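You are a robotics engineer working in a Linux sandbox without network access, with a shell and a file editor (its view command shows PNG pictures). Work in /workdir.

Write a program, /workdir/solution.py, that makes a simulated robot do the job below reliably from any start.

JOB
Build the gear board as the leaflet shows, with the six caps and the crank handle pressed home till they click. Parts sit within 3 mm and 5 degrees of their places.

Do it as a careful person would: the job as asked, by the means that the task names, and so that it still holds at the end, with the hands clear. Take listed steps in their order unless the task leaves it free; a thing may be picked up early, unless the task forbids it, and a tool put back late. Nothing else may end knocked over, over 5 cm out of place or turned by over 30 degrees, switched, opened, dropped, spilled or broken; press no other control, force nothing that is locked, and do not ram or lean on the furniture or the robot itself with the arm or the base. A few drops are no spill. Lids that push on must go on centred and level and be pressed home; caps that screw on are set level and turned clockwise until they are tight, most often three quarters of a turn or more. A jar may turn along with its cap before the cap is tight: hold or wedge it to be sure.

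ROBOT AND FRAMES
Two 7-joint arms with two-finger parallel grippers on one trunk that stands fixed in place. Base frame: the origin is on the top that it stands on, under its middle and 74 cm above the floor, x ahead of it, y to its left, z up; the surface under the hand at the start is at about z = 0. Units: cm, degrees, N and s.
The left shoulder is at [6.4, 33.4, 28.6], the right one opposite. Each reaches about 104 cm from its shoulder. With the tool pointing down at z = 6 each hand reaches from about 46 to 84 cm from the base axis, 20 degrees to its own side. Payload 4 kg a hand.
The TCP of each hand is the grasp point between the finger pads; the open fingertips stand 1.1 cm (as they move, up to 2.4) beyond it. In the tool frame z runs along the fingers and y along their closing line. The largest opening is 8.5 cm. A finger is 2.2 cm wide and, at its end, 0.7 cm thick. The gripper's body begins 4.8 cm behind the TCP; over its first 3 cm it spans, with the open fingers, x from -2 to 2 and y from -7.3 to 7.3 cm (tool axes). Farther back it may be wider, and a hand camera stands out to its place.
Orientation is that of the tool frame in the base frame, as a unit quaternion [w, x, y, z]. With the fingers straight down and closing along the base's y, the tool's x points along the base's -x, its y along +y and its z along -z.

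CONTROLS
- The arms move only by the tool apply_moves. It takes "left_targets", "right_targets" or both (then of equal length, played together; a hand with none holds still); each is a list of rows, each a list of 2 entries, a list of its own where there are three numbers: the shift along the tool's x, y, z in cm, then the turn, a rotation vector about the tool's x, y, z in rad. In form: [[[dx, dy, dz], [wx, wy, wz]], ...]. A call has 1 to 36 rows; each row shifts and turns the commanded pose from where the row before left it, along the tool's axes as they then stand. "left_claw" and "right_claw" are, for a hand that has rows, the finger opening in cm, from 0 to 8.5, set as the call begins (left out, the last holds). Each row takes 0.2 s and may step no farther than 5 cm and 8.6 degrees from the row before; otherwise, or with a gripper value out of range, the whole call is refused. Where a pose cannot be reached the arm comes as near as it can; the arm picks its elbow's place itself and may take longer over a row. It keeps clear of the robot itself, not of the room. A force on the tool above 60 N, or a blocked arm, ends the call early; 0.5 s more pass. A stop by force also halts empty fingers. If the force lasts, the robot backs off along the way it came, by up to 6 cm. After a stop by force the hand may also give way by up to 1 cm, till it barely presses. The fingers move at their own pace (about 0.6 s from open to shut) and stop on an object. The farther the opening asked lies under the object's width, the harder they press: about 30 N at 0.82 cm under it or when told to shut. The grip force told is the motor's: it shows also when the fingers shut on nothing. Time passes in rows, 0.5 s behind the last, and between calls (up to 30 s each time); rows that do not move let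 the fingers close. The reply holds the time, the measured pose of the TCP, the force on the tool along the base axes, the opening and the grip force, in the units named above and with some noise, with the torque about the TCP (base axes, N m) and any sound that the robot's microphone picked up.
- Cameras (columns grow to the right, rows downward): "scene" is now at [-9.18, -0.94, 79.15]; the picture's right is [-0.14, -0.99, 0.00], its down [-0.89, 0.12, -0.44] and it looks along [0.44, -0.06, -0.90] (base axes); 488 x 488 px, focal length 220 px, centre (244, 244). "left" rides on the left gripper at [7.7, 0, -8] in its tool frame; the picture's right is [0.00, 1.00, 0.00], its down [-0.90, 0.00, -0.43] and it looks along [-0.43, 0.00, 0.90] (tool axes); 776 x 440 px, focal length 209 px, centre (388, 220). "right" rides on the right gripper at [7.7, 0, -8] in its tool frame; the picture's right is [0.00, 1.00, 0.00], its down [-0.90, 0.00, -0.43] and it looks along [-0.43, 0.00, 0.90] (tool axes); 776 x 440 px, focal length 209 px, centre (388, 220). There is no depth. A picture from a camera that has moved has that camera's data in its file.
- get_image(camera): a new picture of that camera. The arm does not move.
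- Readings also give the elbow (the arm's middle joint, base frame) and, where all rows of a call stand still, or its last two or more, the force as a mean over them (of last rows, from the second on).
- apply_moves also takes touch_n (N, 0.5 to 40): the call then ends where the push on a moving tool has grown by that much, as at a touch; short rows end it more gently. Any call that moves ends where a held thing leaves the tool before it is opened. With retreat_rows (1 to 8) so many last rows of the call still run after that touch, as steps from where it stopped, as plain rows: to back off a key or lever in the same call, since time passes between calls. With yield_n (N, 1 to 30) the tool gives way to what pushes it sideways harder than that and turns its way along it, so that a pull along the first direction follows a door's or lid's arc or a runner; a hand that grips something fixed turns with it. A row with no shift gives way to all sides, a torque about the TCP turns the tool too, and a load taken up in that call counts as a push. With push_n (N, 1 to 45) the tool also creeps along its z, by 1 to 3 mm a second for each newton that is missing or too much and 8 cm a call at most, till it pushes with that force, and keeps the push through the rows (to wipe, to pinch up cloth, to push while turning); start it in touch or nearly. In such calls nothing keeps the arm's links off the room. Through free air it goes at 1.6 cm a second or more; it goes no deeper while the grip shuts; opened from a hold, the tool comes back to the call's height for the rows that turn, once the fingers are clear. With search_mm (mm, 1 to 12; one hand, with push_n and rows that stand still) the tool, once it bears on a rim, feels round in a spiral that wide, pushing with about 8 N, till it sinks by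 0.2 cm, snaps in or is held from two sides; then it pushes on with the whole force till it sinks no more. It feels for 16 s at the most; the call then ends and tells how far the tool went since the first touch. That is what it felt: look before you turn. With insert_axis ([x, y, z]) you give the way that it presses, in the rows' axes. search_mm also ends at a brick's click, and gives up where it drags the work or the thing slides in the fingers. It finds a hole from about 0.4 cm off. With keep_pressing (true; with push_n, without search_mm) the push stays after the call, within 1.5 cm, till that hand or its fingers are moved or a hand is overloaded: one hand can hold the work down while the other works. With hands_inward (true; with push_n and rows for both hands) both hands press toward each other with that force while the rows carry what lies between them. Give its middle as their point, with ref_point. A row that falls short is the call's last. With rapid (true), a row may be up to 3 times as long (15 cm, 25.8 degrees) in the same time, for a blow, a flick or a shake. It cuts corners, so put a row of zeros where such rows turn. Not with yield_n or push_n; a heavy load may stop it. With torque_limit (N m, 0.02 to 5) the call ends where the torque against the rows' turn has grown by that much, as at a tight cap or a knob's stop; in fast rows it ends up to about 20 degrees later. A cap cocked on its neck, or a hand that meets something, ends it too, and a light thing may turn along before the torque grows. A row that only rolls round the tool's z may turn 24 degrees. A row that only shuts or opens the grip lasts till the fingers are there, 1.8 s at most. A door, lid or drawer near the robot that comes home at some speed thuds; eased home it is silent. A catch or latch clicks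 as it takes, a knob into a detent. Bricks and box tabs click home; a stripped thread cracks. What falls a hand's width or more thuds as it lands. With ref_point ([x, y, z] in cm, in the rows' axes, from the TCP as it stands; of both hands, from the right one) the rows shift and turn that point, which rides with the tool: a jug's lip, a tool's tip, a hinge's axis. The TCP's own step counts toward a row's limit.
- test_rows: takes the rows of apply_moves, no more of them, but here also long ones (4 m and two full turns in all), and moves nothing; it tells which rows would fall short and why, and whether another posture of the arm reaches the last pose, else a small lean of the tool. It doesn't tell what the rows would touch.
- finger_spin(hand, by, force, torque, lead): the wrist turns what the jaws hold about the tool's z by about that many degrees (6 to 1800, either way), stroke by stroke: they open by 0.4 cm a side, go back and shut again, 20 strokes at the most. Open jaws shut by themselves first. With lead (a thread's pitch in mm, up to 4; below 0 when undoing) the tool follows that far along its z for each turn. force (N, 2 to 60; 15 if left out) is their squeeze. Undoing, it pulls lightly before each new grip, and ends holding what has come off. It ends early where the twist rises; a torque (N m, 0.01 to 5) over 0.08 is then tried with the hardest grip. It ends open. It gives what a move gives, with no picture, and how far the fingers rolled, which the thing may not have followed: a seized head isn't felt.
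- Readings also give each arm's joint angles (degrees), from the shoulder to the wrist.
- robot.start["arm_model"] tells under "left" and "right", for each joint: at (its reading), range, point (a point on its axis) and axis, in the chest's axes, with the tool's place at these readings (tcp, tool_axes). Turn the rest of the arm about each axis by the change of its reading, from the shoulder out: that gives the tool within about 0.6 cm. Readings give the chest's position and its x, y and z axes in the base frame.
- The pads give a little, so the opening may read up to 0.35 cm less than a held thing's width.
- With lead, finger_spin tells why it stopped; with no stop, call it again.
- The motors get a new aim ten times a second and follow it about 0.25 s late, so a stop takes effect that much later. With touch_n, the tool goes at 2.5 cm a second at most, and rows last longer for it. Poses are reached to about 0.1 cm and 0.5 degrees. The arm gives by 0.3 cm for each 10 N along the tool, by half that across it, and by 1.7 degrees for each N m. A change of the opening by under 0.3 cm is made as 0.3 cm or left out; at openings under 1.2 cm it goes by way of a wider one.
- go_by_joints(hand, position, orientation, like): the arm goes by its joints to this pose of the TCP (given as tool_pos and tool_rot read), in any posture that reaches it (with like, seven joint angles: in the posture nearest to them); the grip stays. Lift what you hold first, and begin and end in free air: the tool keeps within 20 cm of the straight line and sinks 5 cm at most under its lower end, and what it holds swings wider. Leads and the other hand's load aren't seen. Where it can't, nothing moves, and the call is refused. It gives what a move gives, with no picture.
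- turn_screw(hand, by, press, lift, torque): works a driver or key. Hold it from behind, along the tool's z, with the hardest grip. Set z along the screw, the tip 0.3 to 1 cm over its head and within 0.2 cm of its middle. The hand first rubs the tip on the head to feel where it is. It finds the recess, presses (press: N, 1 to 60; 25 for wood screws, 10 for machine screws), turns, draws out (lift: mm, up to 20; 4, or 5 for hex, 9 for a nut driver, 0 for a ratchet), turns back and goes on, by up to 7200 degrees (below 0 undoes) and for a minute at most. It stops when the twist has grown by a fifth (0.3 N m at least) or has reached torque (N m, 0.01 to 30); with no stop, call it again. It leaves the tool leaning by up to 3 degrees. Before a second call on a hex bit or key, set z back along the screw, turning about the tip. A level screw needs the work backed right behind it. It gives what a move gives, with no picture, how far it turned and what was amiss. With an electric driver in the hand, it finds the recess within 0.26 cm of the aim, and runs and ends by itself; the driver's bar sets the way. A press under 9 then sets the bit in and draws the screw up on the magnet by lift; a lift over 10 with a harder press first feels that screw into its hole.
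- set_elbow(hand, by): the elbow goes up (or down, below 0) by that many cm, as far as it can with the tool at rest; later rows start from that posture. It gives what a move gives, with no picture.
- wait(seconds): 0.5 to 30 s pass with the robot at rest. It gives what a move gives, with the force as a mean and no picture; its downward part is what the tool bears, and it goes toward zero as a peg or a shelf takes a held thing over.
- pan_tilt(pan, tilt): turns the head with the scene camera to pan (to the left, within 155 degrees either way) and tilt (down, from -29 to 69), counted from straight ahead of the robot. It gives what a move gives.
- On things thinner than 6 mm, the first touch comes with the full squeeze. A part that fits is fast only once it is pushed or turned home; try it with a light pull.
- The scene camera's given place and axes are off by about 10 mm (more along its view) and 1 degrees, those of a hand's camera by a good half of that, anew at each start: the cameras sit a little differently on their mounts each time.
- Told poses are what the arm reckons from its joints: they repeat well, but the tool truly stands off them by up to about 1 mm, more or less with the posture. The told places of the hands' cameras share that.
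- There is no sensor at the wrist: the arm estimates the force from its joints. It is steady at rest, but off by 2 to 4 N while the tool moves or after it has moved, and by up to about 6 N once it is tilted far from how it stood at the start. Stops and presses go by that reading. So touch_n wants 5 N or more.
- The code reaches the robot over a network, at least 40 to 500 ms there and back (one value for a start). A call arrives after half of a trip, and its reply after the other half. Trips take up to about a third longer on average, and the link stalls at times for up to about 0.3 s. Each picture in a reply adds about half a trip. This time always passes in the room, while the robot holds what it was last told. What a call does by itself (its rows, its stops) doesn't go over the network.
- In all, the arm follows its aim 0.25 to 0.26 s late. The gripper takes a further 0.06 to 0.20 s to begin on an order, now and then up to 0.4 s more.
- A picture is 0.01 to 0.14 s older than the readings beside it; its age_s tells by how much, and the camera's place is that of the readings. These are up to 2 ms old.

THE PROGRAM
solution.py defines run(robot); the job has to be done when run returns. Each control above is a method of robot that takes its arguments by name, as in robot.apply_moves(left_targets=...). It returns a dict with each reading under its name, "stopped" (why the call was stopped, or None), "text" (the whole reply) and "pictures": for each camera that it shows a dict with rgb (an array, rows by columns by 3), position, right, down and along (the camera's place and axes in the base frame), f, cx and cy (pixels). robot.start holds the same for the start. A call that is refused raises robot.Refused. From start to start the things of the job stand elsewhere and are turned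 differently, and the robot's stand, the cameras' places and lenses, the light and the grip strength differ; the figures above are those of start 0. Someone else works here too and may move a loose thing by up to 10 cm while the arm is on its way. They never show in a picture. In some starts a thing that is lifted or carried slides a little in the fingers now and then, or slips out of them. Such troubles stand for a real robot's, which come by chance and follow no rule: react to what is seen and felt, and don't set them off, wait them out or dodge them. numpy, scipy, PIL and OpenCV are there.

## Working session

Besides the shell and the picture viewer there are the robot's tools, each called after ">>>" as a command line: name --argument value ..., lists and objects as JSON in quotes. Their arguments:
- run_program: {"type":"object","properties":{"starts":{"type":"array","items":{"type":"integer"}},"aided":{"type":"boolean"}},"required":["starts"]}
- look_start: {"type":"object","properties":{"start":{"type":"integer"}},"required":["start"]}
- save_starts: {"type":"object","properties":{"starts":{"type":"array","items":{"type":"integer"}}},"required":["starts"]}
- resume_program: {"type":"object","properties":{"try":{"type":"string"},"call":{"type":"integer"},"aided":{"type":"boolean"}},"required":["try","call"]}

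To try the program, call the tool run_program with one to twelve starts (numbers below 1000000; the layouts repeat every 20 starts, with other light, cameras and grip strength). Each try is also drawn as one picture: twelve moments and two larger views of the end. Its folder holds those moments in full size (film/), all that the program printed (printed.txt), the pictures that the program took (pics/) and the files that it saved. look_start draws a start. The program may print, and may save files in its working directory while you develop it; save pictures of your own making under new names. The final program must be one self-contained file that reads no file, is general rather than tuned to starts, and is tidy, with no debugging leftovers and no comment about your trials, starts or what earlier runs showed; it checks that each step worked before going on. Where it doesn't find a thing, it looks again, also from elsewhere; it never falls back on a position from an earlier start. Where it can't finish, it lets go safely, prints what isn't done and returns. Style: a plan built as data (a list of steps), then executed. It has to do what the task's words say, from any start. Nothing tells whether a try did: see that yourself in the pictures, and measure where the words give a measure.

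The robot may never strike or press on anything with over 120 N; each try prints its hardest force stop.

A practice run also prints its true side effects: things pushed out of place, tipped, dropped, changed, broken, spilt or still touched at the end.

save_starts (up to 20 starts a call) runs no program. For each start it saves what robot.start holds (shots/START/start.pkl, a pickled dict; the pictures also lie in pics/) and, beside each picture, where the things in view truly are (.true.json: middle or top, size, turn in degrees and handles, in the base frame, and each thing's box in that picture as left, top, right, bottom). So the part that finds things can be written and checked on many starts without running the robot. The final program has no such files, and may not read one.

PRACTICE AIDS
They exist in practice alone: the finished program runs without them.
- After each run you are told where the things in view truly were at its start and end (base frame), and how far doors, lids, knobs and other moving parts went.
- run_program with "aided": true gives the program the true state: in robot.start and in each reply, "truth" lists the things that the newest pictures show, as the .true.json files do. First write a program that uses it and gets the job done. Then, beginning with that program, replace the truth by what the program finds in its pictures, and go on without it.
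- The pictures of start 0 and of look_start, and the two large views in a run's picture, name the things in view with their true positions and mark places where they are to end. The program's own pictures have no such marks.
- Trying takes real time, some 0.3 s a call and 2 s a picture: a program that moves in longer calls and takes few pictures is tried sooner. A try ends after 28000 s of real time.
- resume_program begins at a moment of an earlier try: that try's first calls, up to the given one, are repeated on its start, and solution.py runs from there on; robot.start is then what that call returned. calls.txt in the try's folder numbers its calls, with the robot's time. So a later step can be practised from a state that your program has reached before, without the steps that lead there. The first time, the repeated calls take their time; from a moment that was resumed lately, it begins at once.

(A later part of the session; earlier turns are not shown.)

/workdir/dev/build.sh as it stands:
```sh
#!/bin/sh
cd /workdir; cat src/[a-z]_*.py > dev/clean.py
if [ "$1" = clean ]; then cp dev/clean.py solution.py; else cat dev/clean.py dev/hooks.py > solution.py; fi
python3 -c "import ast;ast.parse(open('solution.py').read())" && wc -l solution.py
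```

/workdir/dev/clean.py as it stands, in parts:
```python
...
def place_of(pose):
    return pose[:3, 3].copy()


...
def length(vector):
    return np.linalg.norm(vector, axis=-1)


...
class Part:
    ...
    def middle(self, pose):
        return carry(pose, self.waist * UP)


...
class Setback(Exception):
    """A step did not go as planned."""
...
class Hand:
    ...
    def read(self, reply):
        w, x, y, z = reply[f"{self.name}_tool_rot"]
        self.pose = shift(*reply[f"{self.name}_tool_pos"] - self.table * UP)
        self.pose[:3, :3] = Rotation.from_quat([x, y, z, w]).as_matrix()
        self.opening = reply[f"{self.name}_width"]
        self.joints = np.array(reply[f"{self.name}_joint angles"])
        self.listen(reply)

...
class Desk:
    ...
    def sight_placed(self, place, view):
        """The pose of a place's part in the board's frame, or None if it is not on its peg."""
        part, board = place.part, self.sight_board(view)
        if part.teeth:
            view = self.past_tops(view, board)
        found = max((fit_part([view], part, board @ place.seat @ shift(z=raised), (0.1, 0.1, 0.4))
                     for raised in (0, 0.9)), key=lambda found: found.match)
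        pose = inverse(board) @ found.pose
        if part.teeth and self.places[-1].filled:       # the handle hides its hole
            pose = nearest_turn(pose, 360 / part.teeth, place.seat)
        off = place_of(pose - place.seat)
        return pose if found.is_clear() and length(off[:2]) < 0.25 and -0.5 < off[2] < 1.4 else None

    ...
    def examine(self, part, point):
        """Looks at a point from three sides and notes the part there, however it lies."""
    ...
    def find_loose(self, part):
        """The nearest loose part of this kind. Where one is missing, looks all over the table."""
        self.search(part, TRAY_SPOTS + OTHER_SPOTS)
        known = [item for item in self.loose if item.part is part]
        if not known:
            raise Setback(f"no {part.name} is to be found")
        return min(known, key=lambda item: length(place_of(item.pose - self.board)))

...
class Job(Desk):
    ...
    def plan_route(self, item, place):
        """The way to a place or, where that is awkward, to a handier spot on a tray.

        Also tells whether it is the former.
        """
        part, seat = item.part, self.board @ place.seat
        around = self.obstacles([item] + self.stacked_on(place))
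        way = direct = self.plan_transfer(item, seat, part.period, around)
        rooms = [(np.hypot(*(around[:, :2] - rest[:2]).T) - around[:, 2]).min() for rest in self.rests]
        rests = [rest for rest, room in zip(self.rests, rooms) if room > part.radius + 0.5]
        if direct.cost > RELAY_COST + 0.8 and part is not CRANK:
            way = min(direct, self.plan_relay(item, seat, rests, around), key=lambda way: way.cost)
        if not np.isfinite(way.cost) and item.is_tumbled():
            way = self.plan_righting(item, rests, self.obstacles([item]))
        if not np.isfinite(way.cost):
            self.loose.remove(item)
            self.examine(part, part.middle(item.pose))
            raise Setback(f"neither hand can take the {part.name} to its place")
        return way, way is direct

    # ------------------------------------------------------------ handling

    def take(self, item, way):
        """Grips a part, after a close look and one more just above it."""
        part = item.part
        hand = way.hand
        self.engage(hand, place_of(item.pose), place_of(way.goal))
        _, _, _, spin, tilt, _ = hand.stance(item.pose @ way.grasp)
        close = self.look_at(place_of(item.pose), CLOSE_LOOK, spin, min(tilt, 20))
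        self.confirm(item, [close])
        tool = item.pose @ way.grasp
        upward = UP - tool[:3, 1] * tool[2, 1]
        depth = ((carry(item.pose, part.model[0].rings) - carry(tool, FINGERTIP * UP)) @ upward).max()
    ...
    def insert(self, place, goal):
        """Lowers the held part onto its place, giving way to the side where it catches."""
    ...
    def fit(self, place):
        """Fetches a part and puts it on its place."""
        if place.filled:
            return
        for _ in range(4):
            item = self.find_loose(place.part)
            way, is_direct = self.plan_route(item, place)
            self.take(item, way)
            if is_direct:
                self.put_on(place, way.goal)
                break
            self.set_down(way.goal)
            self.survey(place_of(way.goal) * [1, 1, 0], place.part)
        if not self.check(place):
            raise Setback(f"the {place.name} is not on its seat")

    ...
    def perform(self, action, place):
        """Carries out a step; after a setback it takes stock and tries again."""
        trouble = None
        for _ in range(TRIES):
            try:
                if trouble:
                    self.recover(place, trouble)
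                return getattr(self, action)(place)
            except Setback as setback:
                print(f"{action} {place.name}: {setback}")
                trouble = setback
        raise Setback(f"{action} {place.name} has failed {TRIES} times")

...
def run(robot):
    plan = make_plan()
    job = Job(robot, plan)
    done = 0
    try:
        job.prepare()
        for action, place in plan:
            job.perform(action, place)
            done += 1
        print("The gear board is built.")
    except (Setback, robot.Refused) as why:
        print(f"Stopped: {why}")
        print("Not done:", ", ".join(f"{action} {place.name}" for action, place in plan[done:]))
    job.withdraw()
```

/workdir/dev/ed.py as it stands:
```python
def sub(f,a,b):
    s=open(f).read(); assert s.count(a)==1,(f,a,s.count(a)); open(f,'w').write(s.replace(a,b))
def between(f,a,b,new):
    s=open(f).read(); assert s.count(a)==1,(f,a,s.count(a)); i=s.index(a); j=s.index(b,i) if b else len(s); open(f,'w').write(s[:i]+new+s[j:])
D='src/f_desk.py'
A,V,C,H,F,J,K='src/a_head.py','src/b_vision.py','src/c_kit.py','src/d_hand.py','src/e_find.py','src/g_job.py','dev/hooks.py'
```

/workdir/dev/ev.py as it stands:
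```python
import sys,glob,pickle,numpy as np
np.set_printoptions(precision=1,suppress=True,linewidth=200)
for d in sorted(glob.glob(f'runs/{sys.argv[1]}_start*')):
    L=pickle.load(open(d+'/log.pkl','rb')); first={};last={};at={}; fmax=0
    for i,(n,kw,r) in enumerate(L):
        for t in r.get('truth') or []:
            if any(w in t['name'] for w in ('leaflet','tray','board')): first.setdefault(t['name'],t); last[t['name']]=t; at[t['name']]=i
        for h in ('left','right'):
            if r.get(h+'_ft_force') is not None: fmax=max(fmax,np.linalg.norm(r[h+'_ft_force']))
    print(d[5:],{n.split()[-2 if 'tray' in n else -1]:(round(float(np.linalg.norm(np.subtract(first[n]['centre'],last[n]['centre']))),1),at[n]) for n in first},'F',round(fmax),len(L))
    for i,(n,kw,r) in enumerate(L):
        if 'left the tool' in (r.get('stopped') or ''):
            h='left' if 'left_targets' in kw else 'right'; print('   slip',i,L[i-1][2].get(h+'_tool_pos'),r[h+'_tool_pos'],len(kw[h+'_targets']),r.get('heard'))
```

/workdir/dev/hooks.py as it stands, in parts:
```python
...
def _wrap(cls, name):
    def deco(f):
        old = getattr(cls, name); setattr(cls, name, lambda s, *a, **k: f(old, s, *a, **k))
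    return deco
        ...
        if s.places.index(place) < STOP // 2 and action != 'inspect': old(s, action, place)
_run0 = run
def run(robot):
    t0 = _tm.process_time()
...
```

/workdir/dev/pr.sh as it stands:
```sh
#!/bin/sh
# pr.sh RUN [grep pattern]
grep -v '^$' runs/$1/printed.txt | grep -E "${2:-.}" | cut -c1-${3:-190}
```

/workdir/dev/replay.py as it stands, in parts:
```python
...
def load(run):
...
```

>>> run_program --starts '[35,37,38,39,40,41,42,43,44,45,50,56]' --aided true

```text
start 35: the program ran to its end; ended at 842 s after 392 calls; force stops 0; side effects: none; picture: runs/018_start35/film.png
truly, at the start (base frame, cm): gear board middle [30.0, -9.9, 3.0], turned -90.0 degrees; blue gear middle [39.0, 19.4, 1.7], turned -78.0 degrees; yellow gear middle [37.2, 30.5, 1.7], turned -41.0 degrees; green gear middle [39.5, -34.4, 1.7], turned -16.0 degrees; red gear middle [27.5, 15.9, 1.7], turned 33.0 degrees; purple gear middle [26.6, -34.2, 1.7], turned 58.0 degrees; orange gear middle [25.6, 27.3, 1.7], turned 107.0 degrees; peg cap middle [24.3, -41.9, 1.2], turned -135.0 degrees; peg cap middle [24.3, -47.7, 1.2], turned -135.0 degrees; peg cap middle [29.9, -41.9, 1.2], turned -135.0 degrees; peg cap middle [29.9, -47.7, 1.2], turned -135.0 degrees; peg cap middle [35.5, -41.9, 1.2], turned -135.0 degrees; peg cap middle [35.5, -47.7, 1.2], turned -135.0 degrees; crank handle middle [41.0, -47.4, 3.3], turned -135.0 degrees; leaflet middle [57.0, -9.7, 13.3], turned -87.0 degrees; grey cap tray middle [32.5, -40.4, 0.8], turned -90.0 degrees
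truly, at the end (base frame, cm): gear board middle [30.0, -9.9, 3.0], turned -90.0 degrees; blue gear middle [27.8, -0.1, 3.7], turned 169.0 degrees; yellow gear middle [32.3, -4.2, 3.7], turned -129.0 degrees; green gear middle [30.0, -8.7, 3.7], turned 23.0 degrees; red gear middle [33.3, -13.1, 3.7], turned 19.0 degrees; purple gear middle [29.4, -15.7, 3.7], turned 27.0 degrees; orange gear middle [27.7, -20.5, 3.7], turned 142.0 degrees; peg cap middle [32.3, -4.2, 5.9], turned -63.0 degrees; peg cap middle [27.7, -20.5, 5.9], turned -63.0 degrees; peg cap middle [27.8, -0.1, 5.9], turned -67.0 degrees; peg cap middle [33.4, -13.1, 5.9], turned -75.0 degrees; peg cap middle [29.9, -8.7, 5.9], turned -76.0 degrees; peg cap middle [29.3, -15.7, 5.9], turned -75.0 degrees; crank handle middle [25.3, 0.4, 5.2], turned -169.0 degrees; grey cap tray middle [32.5, -40.4, 0.8], turned -90.0 degrees; grey gear tray middle [32.1, 23.1, 0.7], turned -78.0 degrees

start 37: the program ran to its end; ended at 899 s after 419 calls; force stops 0; side effects: none; picture: runs/018_start37/film.png
truly, at the start (base frame, cm): gear board middle [30.0, -9.9, 3.0], turned -90.0 degrees; blue gear middle [39.8, 17.7, 1.7], turned -87.0 degrees; yellow gear middle [39.6, 28.9, 1.7], turned -50.0 degrees; green gear middle [39.5, -34.4, 1.7], turned -16.0 degrees; red gear middle [27.9, 16.0, 1.7], turned 24.0 degrees; purple gear middle [26.6, -34.2, 1.7], turned 58.0 degrees; orange gear middle [27.7, 27.5, 1.7], turned 98.0 degrees; peg cap middle [24.3, -41.9, 1.2], turned -135.0 degrees; peg cap middle [24.3, -47.7, 1.2], turned -135.0 degrees; peg cap middle [29.9, -41.9, 1.2], turned -135.0 degrees; peg cap middle [29.9, -47.7, 1.2], turned -135.0 degrees; peg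 cap middle [35.5, -41.9, 1.2], turned -135.0 degrees; peg cap middle [35.5, -47.7, 1.2], turned -135.0 degrees; crank handle middle [41.0, -47.4, 3.3], turned -135.0 degrees; leaflet middle [57.0, -9.9, 13.3], turned -90.0 degrees; grey cap tray middle [32.5, -40.4, 0.8], turned -90.0 degrees
truly, at the end (base frame, cm): gear board middle [29.9, -9.9, 3.0], turned -90.0 degrees; blue gear middle [27.7, -0.1, 3.7], turned 169.0 degrees; yellow gear middle [32.2, -4.2, 3.7], turned -131.0 degrees; green gear middle [29.9, -8.7, 3.7], turned 24.0 degrees; red gear middle [33.3, -13.1, 3.7], turned 127.0 degrees; purple gear middle [29.3, -15.6, 3.7], turned 26.0 degrees; orange gear middle [27.7, -20.4, 3.7], turned 110.0 degrees; peg cap middle [29.9, -8.7, 6.0], turned -63.0 degrees; peg cap middle [27.7, -20.5, 5.9], turned -62.0 degrees; peg cap middle [27.7, -0.1, 5.9], turned -73.0 degrees; peg cap middle [33.3, -13.1, 5.9], turned -74.0 degrees; peg cap middle [32.2, -4.2, 5.9], turned -75.0 degrees; peg cap middle [29.2, -15.7, 5.9], turned -74.0 degrees; crank handle middle [25.2, 0.4, 5.2], turned -169.0 degrees; grey cap tray middle [32.5, -40.4, 0.8], turned -90.0 degrees; grey gear tray middle [33.5, 22.3, 0.7], turned -87.0 degrees

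start 38: the program ran to its end; ended at 699 s after 388 calls; force stops 0; side effects: none; picture: runs/018_start38/film.png
truly, at the start (base frame, cm): gear board middle [30.0, 11.3, 3.0], turned -90.0 degrees; blue gear middle [38.5, 36.9, 1.7], turned -90.0 degrees; yellow gear middle [39.0, 48.1, 1.7], turned -53.0 degrees; green gear middle [39.5, -13.2, 1.7], turned -16.0 degrees; red gear middle [26.5, 35.9, 1.7], turned 21.0 degrees; purple gear middle [26.6, -13.0, 1.7], turned 58.0 degrees; orange gear middle [27.0, 47.4, 1.7], turned 95.0 degrees; peg cap middle [24.3, -20.7, 1.2], turned -135.0 degrees; peg cap middle [24.3, -26.5, 1.2], turned -135.0 degrees; peg cap middle [29.9, -20.7, 1.2], turned -135.0 degrees; peg cap middle [29.9, -26.5, 1.2], turned -135.0 degrees; peg cap middle [35.5, -20.7, 1.2], turned -135.0 degrees; peg cap middle [35.5, -26.5, 1.2], turned -135.0 degrees; crank handle middle [41.0, -26.2, 3.3], turned -135.0 degrees; leaflet middle [57.0, 11.3, 13.3], turned -90.0 degrees; grey cap tray middle [32.5, -19.2, 0.8], turned -90.0 degrees
truly, at the end (base frame, cm): gear board middle [30.0, 11.3, 3.0], turned -90.0 degrees; blue gear middle [27.8, 21.1, 3.7], turned 171.0 degrees; yellow gear middle [32.3, 17.0, 3.7], turned -130.0 degrees; green gear middle [29.9, 12.5, 3.7], turned -6.0 degrees; red gear middle [33.4, 8.1, 3.7], turned -53.0 degrees; purple gear middle [29.2, 5.6, 3.7], turned 66.0 degrees; orange gear middle [27.7, 0.8, 3.7], turned 76.0 degrees; peg cap middle [29.9, 12.5, 5.9], turned -123.0 degrees; peg cap middle [27.7, 0.7, 5.9], turned -159.0 degrees; peg cap middle [27.8, 21.1, 5.9], turned -148.0 degrees; peg cap middle [33.4, 8.1, 5.9], turned 177.0 degrees; peg cap middle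 [32.3, 17.0, 5.9], turned -159.0 degrees; peg cap middle [29.2, 5.5, 6.0], turned 93.0 degrees; crank handle middle [25.3, 21.5, 5.2], turned 130.0 degrees; grey gear tray middle [32.5, 41.9, 0.7], turned -90.0 degrees

start 39: the program ran to its end; ended at 805 s after 385 calls; force stops 0; side effects: none; picture: runs/018_start39/film.png
truly, at the start (base frame, cm): gear board middle [30.0, 11.3, 3.0], turned -90.0 degrees; blue gear middle [38.5, 36.9, 1.7], turned -90.0 degrees; yellow gear middle [39.0, 48.1, 1.7], turned -53.0 degrees; green gear middle [39.5, -13.2, 1.7], turned -16.0 degrees; red gear middle [26.5, 35.9, 1.7], turned 21.0 degrees; purple gear middle [26.6, -13.0, 1.7], turned 58.0 degrees; orange gear middle [27.0, 47.4, 1.7], turned 95.0 degrees; peg cap middle [24.3, -20.7, 1.2], turned -135.0 degrees; peg cap middle [24.3, -26.5, 1.2], turned -135.0 degrees; peg cap middle [29.9, -20.7, 1.2], turned -135.0 degrees; peg cap middle [29.9, -26.5, 1.2], turned -135.0 degrees; peg cap middle [35.5, -20.7, 1.2], turned -135.0 degrees; peg cap middle [35.5, -26.5, 1.2], turned -135.0 degrees; crank handle middle [41.0, -26.2, 3.3], turned -135.0 degrees; leaflet middle [57.0, 11.3, 13.3], turned -90.0 degrees; grey gear tray middle [32.5, 41.9, 0.7], turned -90.0 degrees
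truly, at the end (base frame, cm): gear board middle [30.0, 11.3, 3.0], turned -90.0 degrees; blue gear middle [27.9, 21.1, 3.7], turned 170.0 degrees; yellow gear middle [32.3, 17.1, 3.7], turned -174.0 degrees; green gear middle [29.9, 12.5, 3.7], turned -7.0 degrees; red gear middle [33.4, 8.1, 3.7], turned -53.0 degrees; purple gear middle [29.3, 5.6, 3.7], turned 67.0 degrees; orange gear middle [27.7, 0.7, 3.7], turned 76.0 degrees; peg cap middle [29.9, 12.5, 5.9], turned -123.0 degrees; peg cap middle [27.7, 0.7, 5.9], turned -154.0 degrees; peg cap middle [27.8, 21.1, 5.9], turned -147.0 degrees; peg cap middle [33.4, 8.1, 5.9], turned 177.0 degrees; peg cap middle [32.3, 17.0, 5.9], turned -159.0 degrees; peg cap middle [29.3, 5.5, 6.0], turned 93.0 degrees; crank handle middle [25.3, 21.6, 5.2], turned 126.0 degrees; grey gear tray middle [32.5, 41.9, 0.7], turned -90.0 degrees

start 40: the program ran to its end; ended at 878 s after 432 calls; force stops 0; side effects: none; picture: runs/018_start40/film.png
truly, at the start (base frame, cm): gear board middle [30.0, -9.9, 3.0], turned -90.0 degrees; blue gear middle [36.6, 18.5, 1.7], turned -84.0 degrees; yellow gear middle [36.0, 29.7, 1.7], turned -47.0 degrees; green gear middle [39.2, -34.3, 1.7], turned -17.0 degrees; red gear middle [24.7, 16.3, 1.7], turned 27.0 degrees; purple gear middle [26.3, -33.8, 1.7], turned 57.0 degrees; orange gear middle [24.1, 27.9, 1.7], turned 101.0 degrees; peg cap middle [23.9, -41.5, 1.2], turned -136.0 degrees; peg cap middle [23.7, -47.3, 1.2], turned -136.0 degrees; peg cap middle [29.5, -41.6, 1.2], turned -136.0 degrees; peg cap middle [29.3, -47.4, 1.2], turned -136.0 degrees; peg cap middle [35.1, -41.7, 1.2], turned -136.0 degrees; peg cap middle [34.9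, -47.5, 1.2], turned -136.0 degrees; crank handle middle [40.4, -47.4, 3.3], turned -136.0 degrees; leaflet middle [57.0, -9.9, 13.3], turned -90.0 degrees; grey cap tray middle [32.1, -40.2, 0.8], turned -91.0 degrees
truly, at the end (base frame, cm): gear board middle [30.0, -9.9, 3.0], turned -90.0 degrees; blue gear middle [27.8, -0.1, 3.7], turned 170.0 degrees; yellow gear middle [32.3, -4.2, 3.7], turned -133.0 degrees; green gear middle [29.9, -8.7, 3.7], turned 26.0 degrees; red gear middle [33.4, -13.1, 3.7], turned 127.0 degrees; purple gear middle [29.3, -15.7, 3.7], turned 26.0 degrees; orange gear middle [27.7, -20.5, 3.7], turned 109.0 degrees; peg cap middle [32.3, -4.2, 5.9], turned -64.0 degrees; peg cap middle [29.3, -15.7, 5.9], turned -65.0 degrees; peg cap middle [27.8, -0.1, 5.9], turned -65.0 degrees; peg cap middle [33.4, -13.1, 5.9], turned -78.0 degrees; peg cap middle [29.9, -8.7, 5.9], turned -76.0 degrees; peg cap middle [27.7, -20.5, 5.9], turned -77.0 degrees; crank handle middle [25.3, 0.3, 5.2], turned -157.0 degrees; grey cap tray middle [32.1, -40.2, 0.8], turned -91.0 degrees; grey gear tray middle [30.1, 22.9, 0.7], turned -84.0 degrees

start 41: the program ran to its end; ended at 859 s after 400 calls; force stops 0; side effects: none; picture: runs/018_start41/film.png
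truly, at the start (base frame, cm): gear board middle [26.4, -20.5, 3.0], turned -90.0 degrees; blue gear middle [35.0, 5.0, 1.7], turned -90.0 degrees; yellow gear middle [35.5, 16.2, 1.7], turned -53.0 degrees; green gear middle [36.0, -45.0, 1.7], turned -16.0 degrees; red gear middle [23.0, 4.0, 1.7], turned 21.0 degrees; purple gear middle [23.0, -44.8, 1.7], turned 58.0 degrees; orange gear middle [23.5, 15.6, 1.7], turned 95.0 degrees; peg cap middle [20.8, -52.5, 1.2], turned -135.0 degrees; peg cap middle [20.8, -58.3, 1.2], turned -135.0 degrees; peg cap middle [26.4, -52.5, 1.2], turned -135.0 degrees; peg cap middle [26.4, -58.3, 1.2], turned -135.0 degrees; peg cap middle [32.0, -52.5, 1.2], turned -135.0 degrees; peg cap middle [32.0, -58.3, 1.2], turned -135.0 degrees; crank handle middle [37.5, -58.0, 3.3], turned -135.0 degrees; leaflet middle [53.5, -20.5, 13.3], turned -90.0 degrees; grey cap tray middle [29.0, -51.0, 0.8], turned -90.0 degrees
truly, at the end (base frame, cm): gear board middle [26.5, -20.5, 3.0], turned -90.0 degrees; blue gear middle [24.3, -10.7, 3.7], turned 168.0 degrees; yellow gear middle [28.8, -14.8, 3.7], turned -85.0 degrees; green gear middle [26.4, -19.3, 3.7], turned 24.0 degrees; red gear middle [29.8, -23.7, 3.7], turned 163.0 degrees; purple gear middle [25.7, -26.2, 3.7], turned 106.0 degrees; orange gear middle [24.1, -31.1, 3.7], turned 175.0 degrees; peg cap middle [28.8, -14.8, 5.9], turned -65.0 degrees; peg cap middle [24.1, -31.1, 5.9], turned -64.0 degrees; peg cap middle [24.3, -10.7, 5.9], turned -51.0 degrees; peg cap middle [29.8, -23.7, 5.9], turned -63.0 degrees; peg cap middle [26.4, -19.3, 5.9], turned -63.0 degrees; peg cap middle [25.7, -26.3, 5.9], turned -75.0 degrees; crank handle middle [21.8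, -10.1, 5.2], turned -145.0 degrees; grey cap tray middle [29.0, -51.0, 0.8], turned -90.0 degrees; grey gear tray middle [29.0, 10.0, 0.7], turned -90.0 degrees
truly, parts that move: swing speed dial turns from 0 (shut) to 120 (open) degrees: 0 at the start, 0 to 0 on the way, 0 at the end

start 42: the program ran to its end; ended at 750 s after 401 calls; force stops 0; side effects: none; picture: runs/018_start42/film.png
truly, at the start (base frame, cm): gear board middle [30.0, 11.3, 3.0], turned -90.0 degrees; blue gear middle [36.9, 37.2, 1.7], turned -86.0 degrees; yellow gear middle [36.7, 48.4, 1.7], turned -49.0 degrees; green gear middle [39.5, -13.2, 1.7], turned -16.0 degrees; red gear middle [25.0, 35.4, 1.7], turned 25.0 degrees; purple gear middle [26.6, -13.0, 1.7], turned 58.0 degrees; orange gear middle [24.8, 47.0, 1.7], turned 99.0 degrees; peg cap middle [24.3, -20.7, 1.2], turned -135.0 degrees; peg cap middle [24.3, -26.5, 1.2], turned -135.0 degrees; peg cap middle [29.9, -20.7, 1.2], turned -135.0 degrees; peg cap middle [29.9, -26.5, 1.2], turned -135.0 degrees; peg cap middle [35.5, -20.7, 1.2], turned -135.0 degrees; peg cap middle [35.5, -26.5, 1.2], turned -135.0 degrees; crank handle middle [41.0, -26.2, 3.3], turned -135.0 degrees; leaflet middle [57.0, 11.3, 13.3], turned -90.0 degrees; grey cap tray middle [32.5, -19.2, 0.8], turned -90.0 degrees
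truly, at the end (base frame, cm): gear board middle [30.0, 11.3, 3.0], turned -90.0 degrees; blue gear middle [27.8, 21.1, 3.7], turned 169.0 degrees; yellow gear middle [32.4, 17.0, 3.7], turned -132.0 degrees; green gear middle [29.9, 12.5, 3.7], turned -6.0 degrees; red gear middle [33.4, 8.1, 3.7], turned -53.0 degrees; purple gear middle [29.2, 5.6, 3.7], turned 67.0 degrees; orange gear middle [27.7, 0.8, 3.7], turned 77.0 degrees; peg cap middle [32.3, 17.0, 5.9], turned -123.0 degrees; peg cap middle [29.2, 5.5, 5.9], turned 177.0 degrees; peg cap middle [27.8, 21.1, 5.9], turned -147.0 degrees; peg cap middle [33.4, 8.1, 5.9], turned 177.0 degrees; peg cap middle [29.9, 12.5, 5.9], turned -158.0 degrees; peg cap middle [27.7, 0.7, 5.9], turned -87.0 degrees; crank handle middle [25.3, 21.6, 5.2], turned 168.0 degrees; grey gear tray middle [30.6, 41.8, 0.7], turned -86.0 degrees; grey cap tray middle [32.5, -19.2, 0.8], turned -90.0 degrees

start 43: the program ran to its end; ended at 824 s after 428 calls; force stops 0; side effects: none; picture: runs/018_start43/film.png
truly, at the start (base frame, cm): gear board middle [22.9, -17.0, 3.0], turned -90.0 degrees; blue gear middle [31.1, 10.1, 1.7], turned -88.0 degrees; yellow gear middle [31.2, 21.3, 1.7], turned -51.0 degrees; green gear middle [32.5, -41.5, 1.7], turned -16.0 degrees; red gear middle [19.1, 8.6, 1.7], turned 23.0 degrees; purple gear middle [19.5, -41.3, 1.7], turned 58.0 degrees; orange gear middle [19.2, 20.2, 1.7], turned 97.0 degrees; peg cap middle [17.3, -49.0, 1.2], turned -135.0 degrees; peg cap middle [17.3, -54.8, 1.2], turned -135.0 degrees; peg cap middle [22.9, -49.0, 1.2], turned -135.0 degrees; peg cap middle [22.9, -54.8, 1.2], turned -135.0 degrees; peg cap middle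 [28.5, -49.0, 1.2], turned -135.0 degrees; peg cap middle [28.5, -54.8, 1.2], turned -135.0 degrees; crank handle middle [34.0, -54.5, 3.3], turned -135.0 degrees; leaflet middle [50.0, -17.0, 13.3], turned -90.0 degrees; grey cap tray middle [25.5, -47.5, 0.8], turned -90.0 degrees
truly, at the end (base frame, cm): gear board middle [22.9, -17.0, 3.0], turned -90.0 degrees; blue gear middle [20.7, -7.1, 3.7], turned 172.0 degrees; yellow gear middle [25.2, -11.3, 3.7], turned -131.0 degrees; green gear middle [22.8, -15.8, 3.7], turned 24.0 degrees; red gear middle [26.3, -20.2, 3.7], turned 162.0 degrees; purple gear middle [22.2, -22.7, 3.7], turned 107.0 degrees; orange gear middle [20.6, -27.5, 3.7], turned 143.0 degrees; peg cap middle [25.2, -11.3, 5.9], turned -40.0 degrees; peg cap middle [22.2, -22.7, 5.9], turned -38.0 degrees; peg cap middle [20.7, -7.2, 5.9], turned -171.0 degrees; peg cap middle [26.3, -20.2, 5.9], turned -51.0 degrees; peg cap middle [22.8, -15.8, 5.9], turned -51.0 degrees; peg cap middle [20.6, -27.6, 5.9], turned -88.0 degrees; crank handle middle [18.1, -6.8, 5.2], turned -142.0 degrees; grey cap tray middle [25.5, -47.5, 0.8], turned -90.0 degrees; grey gear tray middle [24.9, 14.8, 0.7], turned -88.0 degrees

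start 44: the program ran to its end; ended at 887 s after 428 calls; force stops 0; side effects: none; picture: runs/018_start44/film.png
truly, at the start (base frame, cm): gear board middle [30.0, -17.0, 3.0], turned -90.0 degrees; blue gear middle [38.3, 11.3, 1.7], turned -82.0 degrees; yellow gear middle [37.3, 22.5, 1.7], turned -45.0 degrees; green gear middle [39.5, -41.5, 1.7], turned -16.0 degrees; red gear middle [26.6, 8.7, 1.7], turned 29.0 degrees; purple gear middle [26.6, -41.3, 1.7], turned 58.0 degrees; orange gear middle [25.5, 20.2, 1.7], turned 103.0 degrees; peg cap middle [24.3, -49.0, 1.2], turned -135.0 degrees; peg cap middle [24.3, -54.8, 1.2], turned -135.0 degrees; peg cap middle [29.9, -49.0, 1.2], turned -135.0 degrees; peg cap middle [29.9, -54.8, 1.2], turned -135.0 degrees; peg cap middle [35.5, -49.0, 1.2], turned -135.0 degrees; peg cap middle [35.5, -54.8, 1.2], turned -135.0 degrees; crank handle middle [41.0, -54.5, 3.3], turned -135.0 degrees; leaflet middle [57.0, -17.0, 13.3], turned -90.0 degrees; grey cap tray middle [32.5, -47.5, 0.8], turned -90.0 degrees
truly, at the end (base frame, cm): gear board middle [30.0, -17.0, 3.0], turned -90.0 degrees; blue gear middle [27.8, -7.2, 3.7], turned 170.0 degrees; yellow gear middle [32.3, -11.2, 3.7], turned -133.0 degrees; green gear middle [29.9, -15.7, 3.7], turned 24.0 degrees; red gear middle [33.4, -20.1, 3.7], turned 162.0 degrees; purple gear middle [29.3, -22.6, 3.7], turned 66.0 degrees; orange gear middle [27.6, -27.6, 3.7], turned 175.0 degrees; peg cap middle [29.9, -15.7, 5.9], turned -63.0 degrees; peg cap middle [27.7, -27.6, 5.9], turned -76.0 degrees; peg cap middle [27.8, -7.2, 5.9], turned -67.0 degrees; peg cap middle [33.4, -20.2, 5.9], turned -75.0 degrees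; peg cap middle [32.3, -11.2, 5.9], turned -63.0 degrees; peg cap middle [29.3, -22.7, 5.9], turned -74.0 degrees; crank handle middle [25.3, -6.7, 5.2], turned -157.0 degrees; grey cap tray middle [32.5, -47.5, 0.8], turned -90.0 degrees; grey gear tray middle [31.7, 15.5, 0.7], turned -82.0 degrees

start 45: the program ran to its end; ended at 808 s after 404 calls; force stops 0; side effects: none; picture: runs/018_start45/film.png
truly, at the start (base frame, cm): gear board middle [26.4, -13.4, 3.0], turned -90.0 degrees; blue gear middle [35.3, 14.5, 1.7], turned -84.0 degrees; yellow gear middle [34.7, 25.7, 1.7], turned -47.0 degrees; green gear middle [36.0, -38.0, 1.7], turned -16.0 degrees; red gear middle [23.5, 12.2, 1.7], turned 27.0 degrees; purple gear middle [23.0, -37.7, 1.7], turned 58.0 degrees; orange gear middle [22.8, 23.8, 1.7], turned 101.0 degrees; peg cap middle [20.8, -45.5, 1.2], turned -135.0 degrees; peg cap middle [20.8, -51.3, 1.2], turned -135.0 degrees; peg cap middle [26.4, -45.5, 1.2], turned -135.0 degrees; peg cap middle [26.4, -51.3, 1.2], turned -135.0 degrees; peg cap middle [32.0, -45.5, 1.2], turned -135.0 degrees; peg cap middle [32.0, -51.3, 1.2], turned -135.0 degrees; crank handle middle [37.5, -51.0, 3.3], turned -135.0 degrees; leaflet middle [53.8, -13.4, 13.3], turned -91.0 degrees; grey cap tray middle [29.0, -44.0, 0.8], turned -90.0 degrees
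truly, at the end (base frame, cm): gear board middle [26.5, -13.4, 3.0], turned -90.0 degrees; blue gear middle [24.3, -3.6, 3.7], turned 168.0 degrees; yellow gear middle [28.8, -7.7, 3.7], turned -130.0 degrees; green gear middle [26.4, -12.3, 3.7], turned 24.0 degrees; red gear middle [29.8, -16.6, 3.7], turned 18.0 degrees; purple gear middle [25.7, -19.2, 3.7], turned 107.0 degrees; orange gear middle [24.1, -24.0, 3.7], turned 142.0 degrees; peg cap middle [26.4, -12.2, 5.9], turned -51.0 degrees; peg cap middle [25.7, -19.2, 5.9], turned -52.0 degrees; peg cap middle [24.2, -3.6, 5.9], turned -64.0 degrees; peg cap middle [29.8, -16.6, 5.9], turned -63.0 degrees; peg cap middle [28.8, -7.7, 5.9], turned -63.0 degrees; peg cap middle [24.2, -24.1, 5.9], turned -64.0 degrees; crank handle middle [21.8, -3.1, 5.2], turned -158.0 degrees; grey cap tray middle [29.0, -44.0, 0.8], turned -90.0 degrees; grey gear tray middle [28.8, 18.8, 0.7], turned -84.0 degrees

start 50: the program ran to its end; ended at 919 s after 421 calls; force stops 0; side effects: none; picture: runs/018_start50/film.png
truly, at the start (base frame, cm): gear board middle [26.4, -20.5, 3.0], turned -90.0 degrees; blue gear middle [33.1, 5.8, 1.7], turned -84.0 degrees; yellow gear middle [32.5, 17.0, 1.7], turned -47.0 degrees; green gear middle [36.0, -45.1, 1.7], turned -16.0 degrees; red gear middle [21.2, 3.7, 1.7], turned 27.0 degrees; purple gear middle [23.0, -44.8, 1.7], turned 58.0 degrees; orange gear middle [20.6, 15.2, 1.7], turned 101.0 degrees; peg cap middle [26.4, -52.6, 1.2], turned -135.0 degrees; peg cap middle [26.4, -58.4, 1.2], turned -135.0 degrees; peg cap middle [32.0, -52.6, 1.2], turned -135.0 degrees; peg cap middle [32.0, -58.4, 1.2], turned -135.0 degrees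; crank handle middle [37.5, -58.1, 3.3], turned -135.0 degrees; leaflet middle [53.1, -19.5, 13.3], turned -92.0 degrees; grey cap tray middle [29.0, -51.1, 0.8], turned -90.0 degrees; grey gear tray middle [26.6, 10.2, 0.7], turned -84.0 degrees
truly, at the end (base frame, cm): gear board middle [26.4, -20.5, 3.0], turned -90.0 degrees; blue gear middle [24.3, -10.7, 3.7], turned 171.0 degrees; yellow gear middle [28.8, -14.8, 3.7], turned -88.0 degrees; green gear middle [26.4, -19.3, 3.7], turned 24.0 degrees; red gear middle [29.8, -23.7, 3.7], turned 163.0 degrees; purple gear middle [25.7, -26.2, 3.7], turned 106.0 degrees; orange gear middle [24.1, -31.1, 3.7], turned 175.0 degrees; peg cap middle [26.4, -19.3, 5.9], turned -52.0 degrees; peg cap middle [24.1, -31.1, 5.9], turned -62.0 degrees; peg cap middle [24.2, -10.7, 5.9], turned -51.0 degrees; peg cap middle [29.8, -23.7, 5.9], turned -63.0 degrees; peg cap middle [28.8, -14.8, 5.9], turned -60.0 degrees; peg cap middle [25.7, -26.3, 5.9], turned -75.0 degrees; crank handle middle [21.7, -10.3, 5.2], turned -145.0 degrees; grey cap tray middle [29.0, -51.1, 0.8], turned -90.0 degrees; grey gear tray middle [26.6, 10.2, 0.7], turned -84.0 degrees
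truly, parts that move: swing speed dial turns from 0 (shut) to 120 (open) degrees: 0 at the start, 0 to 0 on the way, 0 at the end

start 56: the program ran to its end; ended at 932 s after 419 calls; force stops 0; side effects: none; picture: runs/018_start56/film.png
truly, at the start (base frame, cm): gear board middle [30.0, 11.3, 3.0], turned -90.0 degrees; blue gear middle [38.3, 37.8, 1.7], turned -85.0 degrees; yellow gear middle [37.8, 49.0, 1.7], turned -48.0 degrees; green gear middle [39.5, -13.2, 1.7], turned -16.0 degrees; red gear middle [26.4, 35.7, 1.7], turned 26.0 degrees; purple gear middle [26.6, -13.0, 1.7], turned 58.0 degrees; orange gear middle [25.9, 47.3, 1.7], turned 100.0 degrees; peg cap middle [24.3, -20.7, 1.2], turned -135.0 degrees; peg cap middle [24.3, -26.5, 1.2], turned -135.0 degrees; peg cap middle [29.9, -20.7, 1.2], turned -135.0 degrees; peg cap middle [29.9, -26.5, 1.2], turned -135.0 degrees; peg cap middle [35.5, -20.7, 1.2], turned -135.0 degrees; peg cap middle [35.5, -26.5, 1.2], turned -135.0 degrees; crank handle middle [41.0, -26.2, 3.3], turned -135.0 degrees; grey cap tray middle [32.5, -19.2, 0.8], turned -90.0 degrees; leaflet middle [57.0, 11.3, 13.3], turned -90.0 degrees
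truly, at the end (base frame, cm): gear board middle [30.0, 11.3, 3.0], turned -90.0 degrees; blue gear middle [27.8, 21.1, 3.7], turned 170.0 degrees; yellow gear middle [32.3, 17.0, 3.7], turned -175.0 degrees; green gear middle [29.9, 12.5, 3.7], turned -7.0 degrees; red gear middle [33.4, 8.1, 3.7], turned -52.0 degrees; purple gear middle [29.2, 5.6, 3.7], turned 67.0 degrees; orange gear middle [27.7, 0.8, 3.7], turned 77.0 degrees; peg cap middle [32.3, 17.0, 6.0], turned -124.0 degrees; peg cap middle [29.3, 5.5, 5.9], turned 153.0 degrees; peg cap middle [27.8, 21.1, 5.9], turned -135.0 degrees; peg cap middle [33.4, 8.1, 6.0], turned 177.0 degrees; peg cap middle [29.9, 12.5, 5.9], turned -159.0 degrees; peg cap middle [27.7, 0.7, 5.9], turned -87.0 degrees; crank handle middle [25.3, 21.5, 5.2], turned 167.0 degrees; grey gear tray middle [31.9, 42.2, 0.7], turned -85.0 degrees; grey cap tray middle [32.5, -19.2, 0.8], turned -90.0 degrees
```

```bash
cd /workdir && cat > dev/clk.py <<'E'
import sys,glob,pickle,collections,re
for d in sorted(glob.glob(f'runs/{sys.argv[1]}_start*')):
    L=pickle.load(open(d+'/log.pkl','rb')); h=[str(r.get('heard')) for n,kw,r in L if r.get('heard')]
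    P=[l for l in open(d+'/printed.txt') if re.match('[a-zA-Z]',l)]
    print(d[5:],dict(collections.Counter(x[:40] for x in h)),[p.strip()[:70] for p in P if 'is built' not in p])
E
python3 dev/clk.py 018; python3 dev/ev.py 018 | cut -c1-170; dev/pr.sh 018_start56 'press' 150;  dev/pr.sh 018_start38 'press' 150
```

```text
018_start35 {'snap': 7} []
018_start37 {'snap': 7} ['fit cap of the blue gear: the cap is no longer where it was']
018_start38 {'snap': 7} []
018_start39 {'snap': 7} []
018_start40 {'snap': 7} []
018_start41 {'snap': 7} []
018_start42 {'snap': 7} []
018_start43 {'snap': 7} []
018_start44 {'snap': 7} ['fit orange gear: the orange gear is no longer where it was']
018_start45 {'snap': 7} []
018_start50 {'snap': 7} []
018_start56 {'snap': 7} ['fit cap of the purple gear: the cap is no longer where it was']
018_start35 {'board': (0.0, 392), 'leaflet': (0.0, 391), 'cap': (0.0, 392), 'gear': (0.0, 392)} F 6 393
018_start37 {'board': (0.1, 419), 'leaflet': (0.0, 418), 'cap': (0.0, 419), 'gear': (0.0, 419)} F 4 420
018_start38 {'board': (0.0, 388), 'leaflet': (0.0, 387), 'cap': (0.0, 383), 'gear': (0.0, 388)} F 5 389
018_start39 {'board': (0.0, 385), 'leaflet': (0.0, 384), 'gear': (0.0, 385), 'cap': (0.0, 380)} F 4 386
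018_start40 {'board': (0.0, 432), 'leaflet': (0.0, 431), 'cap': (0.0, 432), 'gear': (0.0, 432)} F 6 433
018_start41 {'board': (0.1, 400), 'leaflet': (0.0, 399), 'cap': (0.0, 400), 'gear': (0.0, 400)} F 8 401
018_start42 {'board': (0.0, 401), 'leaflet': (0.0, 400), 'cap': (0.0, 401), 'gear': (0.0, 401)} F 4 402
018_start43 {'board': (0.0, 428), 'leaflet': (0.0, 427), 'cap': (0.0, 428), 'gear': (0.0, 428)} F 7 429
018_start44 {'board': (0.0, 428), 'leaflet': (0.0, 427), 'cap': (0.0, 428), 'gear': (0.0, 428)} F 7 429
018_start45 {'board': (0.1, 404), 'leaflet': (0.0, 403), 'cap': (0.0, 404), 'gear': (0.0, 404)} F 10 405
018_start50 {'board': (0.0, 421), 'leaflet': (0.0, 420), 'cap': (0.0, 421), 'gear': (0.0, 421)} F 5 422
018_start56 {'board': (0.0, 419), 'cap': (0.0, 419), 'leaflet': (0.0, 414), 'gear': (0.0, 419)} F 5 420
[195 451]   press left 16:6.71/5 True
[221 505]   press left 16:6.63/2 True
[248 560]   press left 16:6.63/2 28:6.51/2 True
[275 614]   press left 16:6.62/2 True
[323 735]   press right 16:6.63/4 True
[349 786]   press right 16:6.71/3 True
[379 866]   press left 16:7.88/1 True
[198 381]   press left 16:6.83/2 True
[225 428]   press left 16:6.73/2 28:6.63/2 True
[252 473]   press left 16:6.64/0 True
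[280 522]   press left 16:6.75/3 28:6.63/2 True
[306 571]   press left 16:6.75/2 True
[333 617]   press left 16:6.74/2 28:6.62/2 True
[359 663]   press left 16:7.94/4 True
```

```bash
cd /workdir && cat > /tmp/e4.py <<'E'
import sys; sys.path.insert(0,'dev')
from ed import *
sub(D,'"""The nearest loose part of this kind. Where one is missing, looks all over the table."""','"""The loose parts of this kind, nearest first. Where one is missing, looks all over the table."""')
sub(D,'return min(known, key=lambda item: length(place_of(item.pose - self.board)))','return sorted(known, key=lambda item: length(place_of(item.pose - self.board)))')
between(J,'''        if not np.isfinite(way.cost):
            self.loose.remove(item)''','    # ------------------------------------------------------------ handling','''        return way, way is direct

    def choose(self, place):
        """The nearest part for a place that a hand can take, with what `plan_route` tells of it."""
        items = self.find_loose(place.part)
        for item in items:
            way, is_direct = self.plan_route(item, place)
            if np.isfinite(way.cost):
                return item, way, is_direct
        self.loose.remove(items[0])
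        self.examine(place.part, place.part.middle(items[0].pose))
        raise Setback(f"neither hand can take the {place.part.name} to its place")

''')
sub(J,'''            item = self.find_loose(place.part)
            way, is_direct = self.plan_route(item, place)
            self.take''','''            item, way, is_direct = self.choose(place)
            self.take''')
sub(J,'            except Setback as setback:\n','            except (Setback, self.robot.Refused) as setback:\n')
sub(J,'''    except (Setback, robot.Refused) as why:
        print(f"Stopped''','''    except Exception as why:        # whatever it is, the hands still have to let go
        print(f"Stopped''')
sub(D,'''        if part.teeth and self.places[-1].filled:       # the handle hides its hole
''','''        if part.teeth and self.places[-1].filled:       # the handle hides the crank hole
''')
sub(K,'''_run0 = run
''','''@_wrap(Job, 'withdraw')
def _(old, s):
    old(s)
for _n in ('perform', 'prepare'):
    @_wrap(Job, _n)
    def _(old, s, *a):
        try: return old(s, *a)
        except Setback: raise
        except Exception: print(_tb.format_exc()); raise
_run0 = run
''')
E
python3 /tmp/e4.py && dev/build.sh && python3 - <<'E'
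import ast,re,collections
s=open('/workdir/dev/clean.py').read(); t=ast.parse(s)
print(collections.Counter(len(l)//5*5 for l in s.split('\n') if len(l)>=100))
names=[n.name for n in ast.walk(t) if isinstance(n,(ast.FunctionDef,ast.ClassDef))]+[n.id for n in ast.walk(t) if isinstance(n,ast.Name) and isinstance(n.ctx,ast.Store)]+[n.attr for n in ast.walk(t) if isinstance(n,ast.Attribute) and isinstance(n.ctx,ast.Store)]+[a.arg for n in ast.walk(t) if isinstance(n,ast.arguments) for a in n.args]
print([n for n in set(names) if len(re.findall(r'\b'+n+r'\b',s))<2])
for f in ast.walk(t):
    if isinstance(f,ast.FunctionDef):
        st={n.id for n in ast.walk(f) if isinstance(n,ast.Name) and isinstance(n.ctx,ast.Store)}|{a.arg for a in f.args.args}; ld={n.id for n in ast.walk(f) if isinstance(n,ast.Name) and isinstance(n.ctx,ast.Load)}
        if st-ld-{'_','self'}: print(f.name,st-ld-{'_','self'})
for i,l in enumerate(s.split('\n')):
    if len(l)>110: print(i+1,len(l),l.strip()[:60])
E
```

```text
1674 solution.py
Counter({100: 40, 105: 14, 110: 3})
['run']
512 112 at_wrist = np.arccos(np.clip((FOREARM ** 2 + span ** 2 - UPP
712 113 contrasts.append(length(within - np.median(around, axis=0)).
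```

```bash
cd /workdir && grep -nE '^.{106,}$' src/*.py
```

```text
src/d_hand.py:82:        at_wrist = np.arccos(np.clip((FOREARM ** 2 + span ** 2 - UPPER_ARM ** 2) / (2 * FOREARM * span), -1, 1))
src/d_hand.py:96:        plain = [-self.side * bearing(place_of(goal) - self.shoulder), 15, 0, 120, 0, 45, self.side * 135]
src/e_find.py:74:        contrasts.append(length(within - np.median(around, axis=0)).mean() * sample(view.clear, pixels)[0].min())
src/f_desk.py:63:        parking = hand.pose_at(np.array([hand.shoulder[0] + 25, hand.side * out, PARKING_HEIGHT, 45, 0, 0]))
src/f_desk.py:275:        """The loose parts of this kind, nearest first. Where one is missing, looks all over the table."""
src/g_job.py:120:                costs = take[:, None] + put + barred + 0.02 * abs(tilt - 15) + 0.2 * (hand is not self.hand)
src/g_job.py:157:        for rest, yaw, tilt in itertools.product(rests, range(0, 360, 20), range(LOW_TILT, HIGH_TILT + 1, 5)):
src/g_job.py:380:        hand, tool = self.easiest([(0.02 * abs(tilt - 15), self.board @ found @ grasp_pose(part, spin, tilt))
src/g_job.py:405:        hand, tool = self.easiest([(0.03 * abs(tilt) + 0.5 * (tilt != 0), top @ pressing_pose(spin, tilt))
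```

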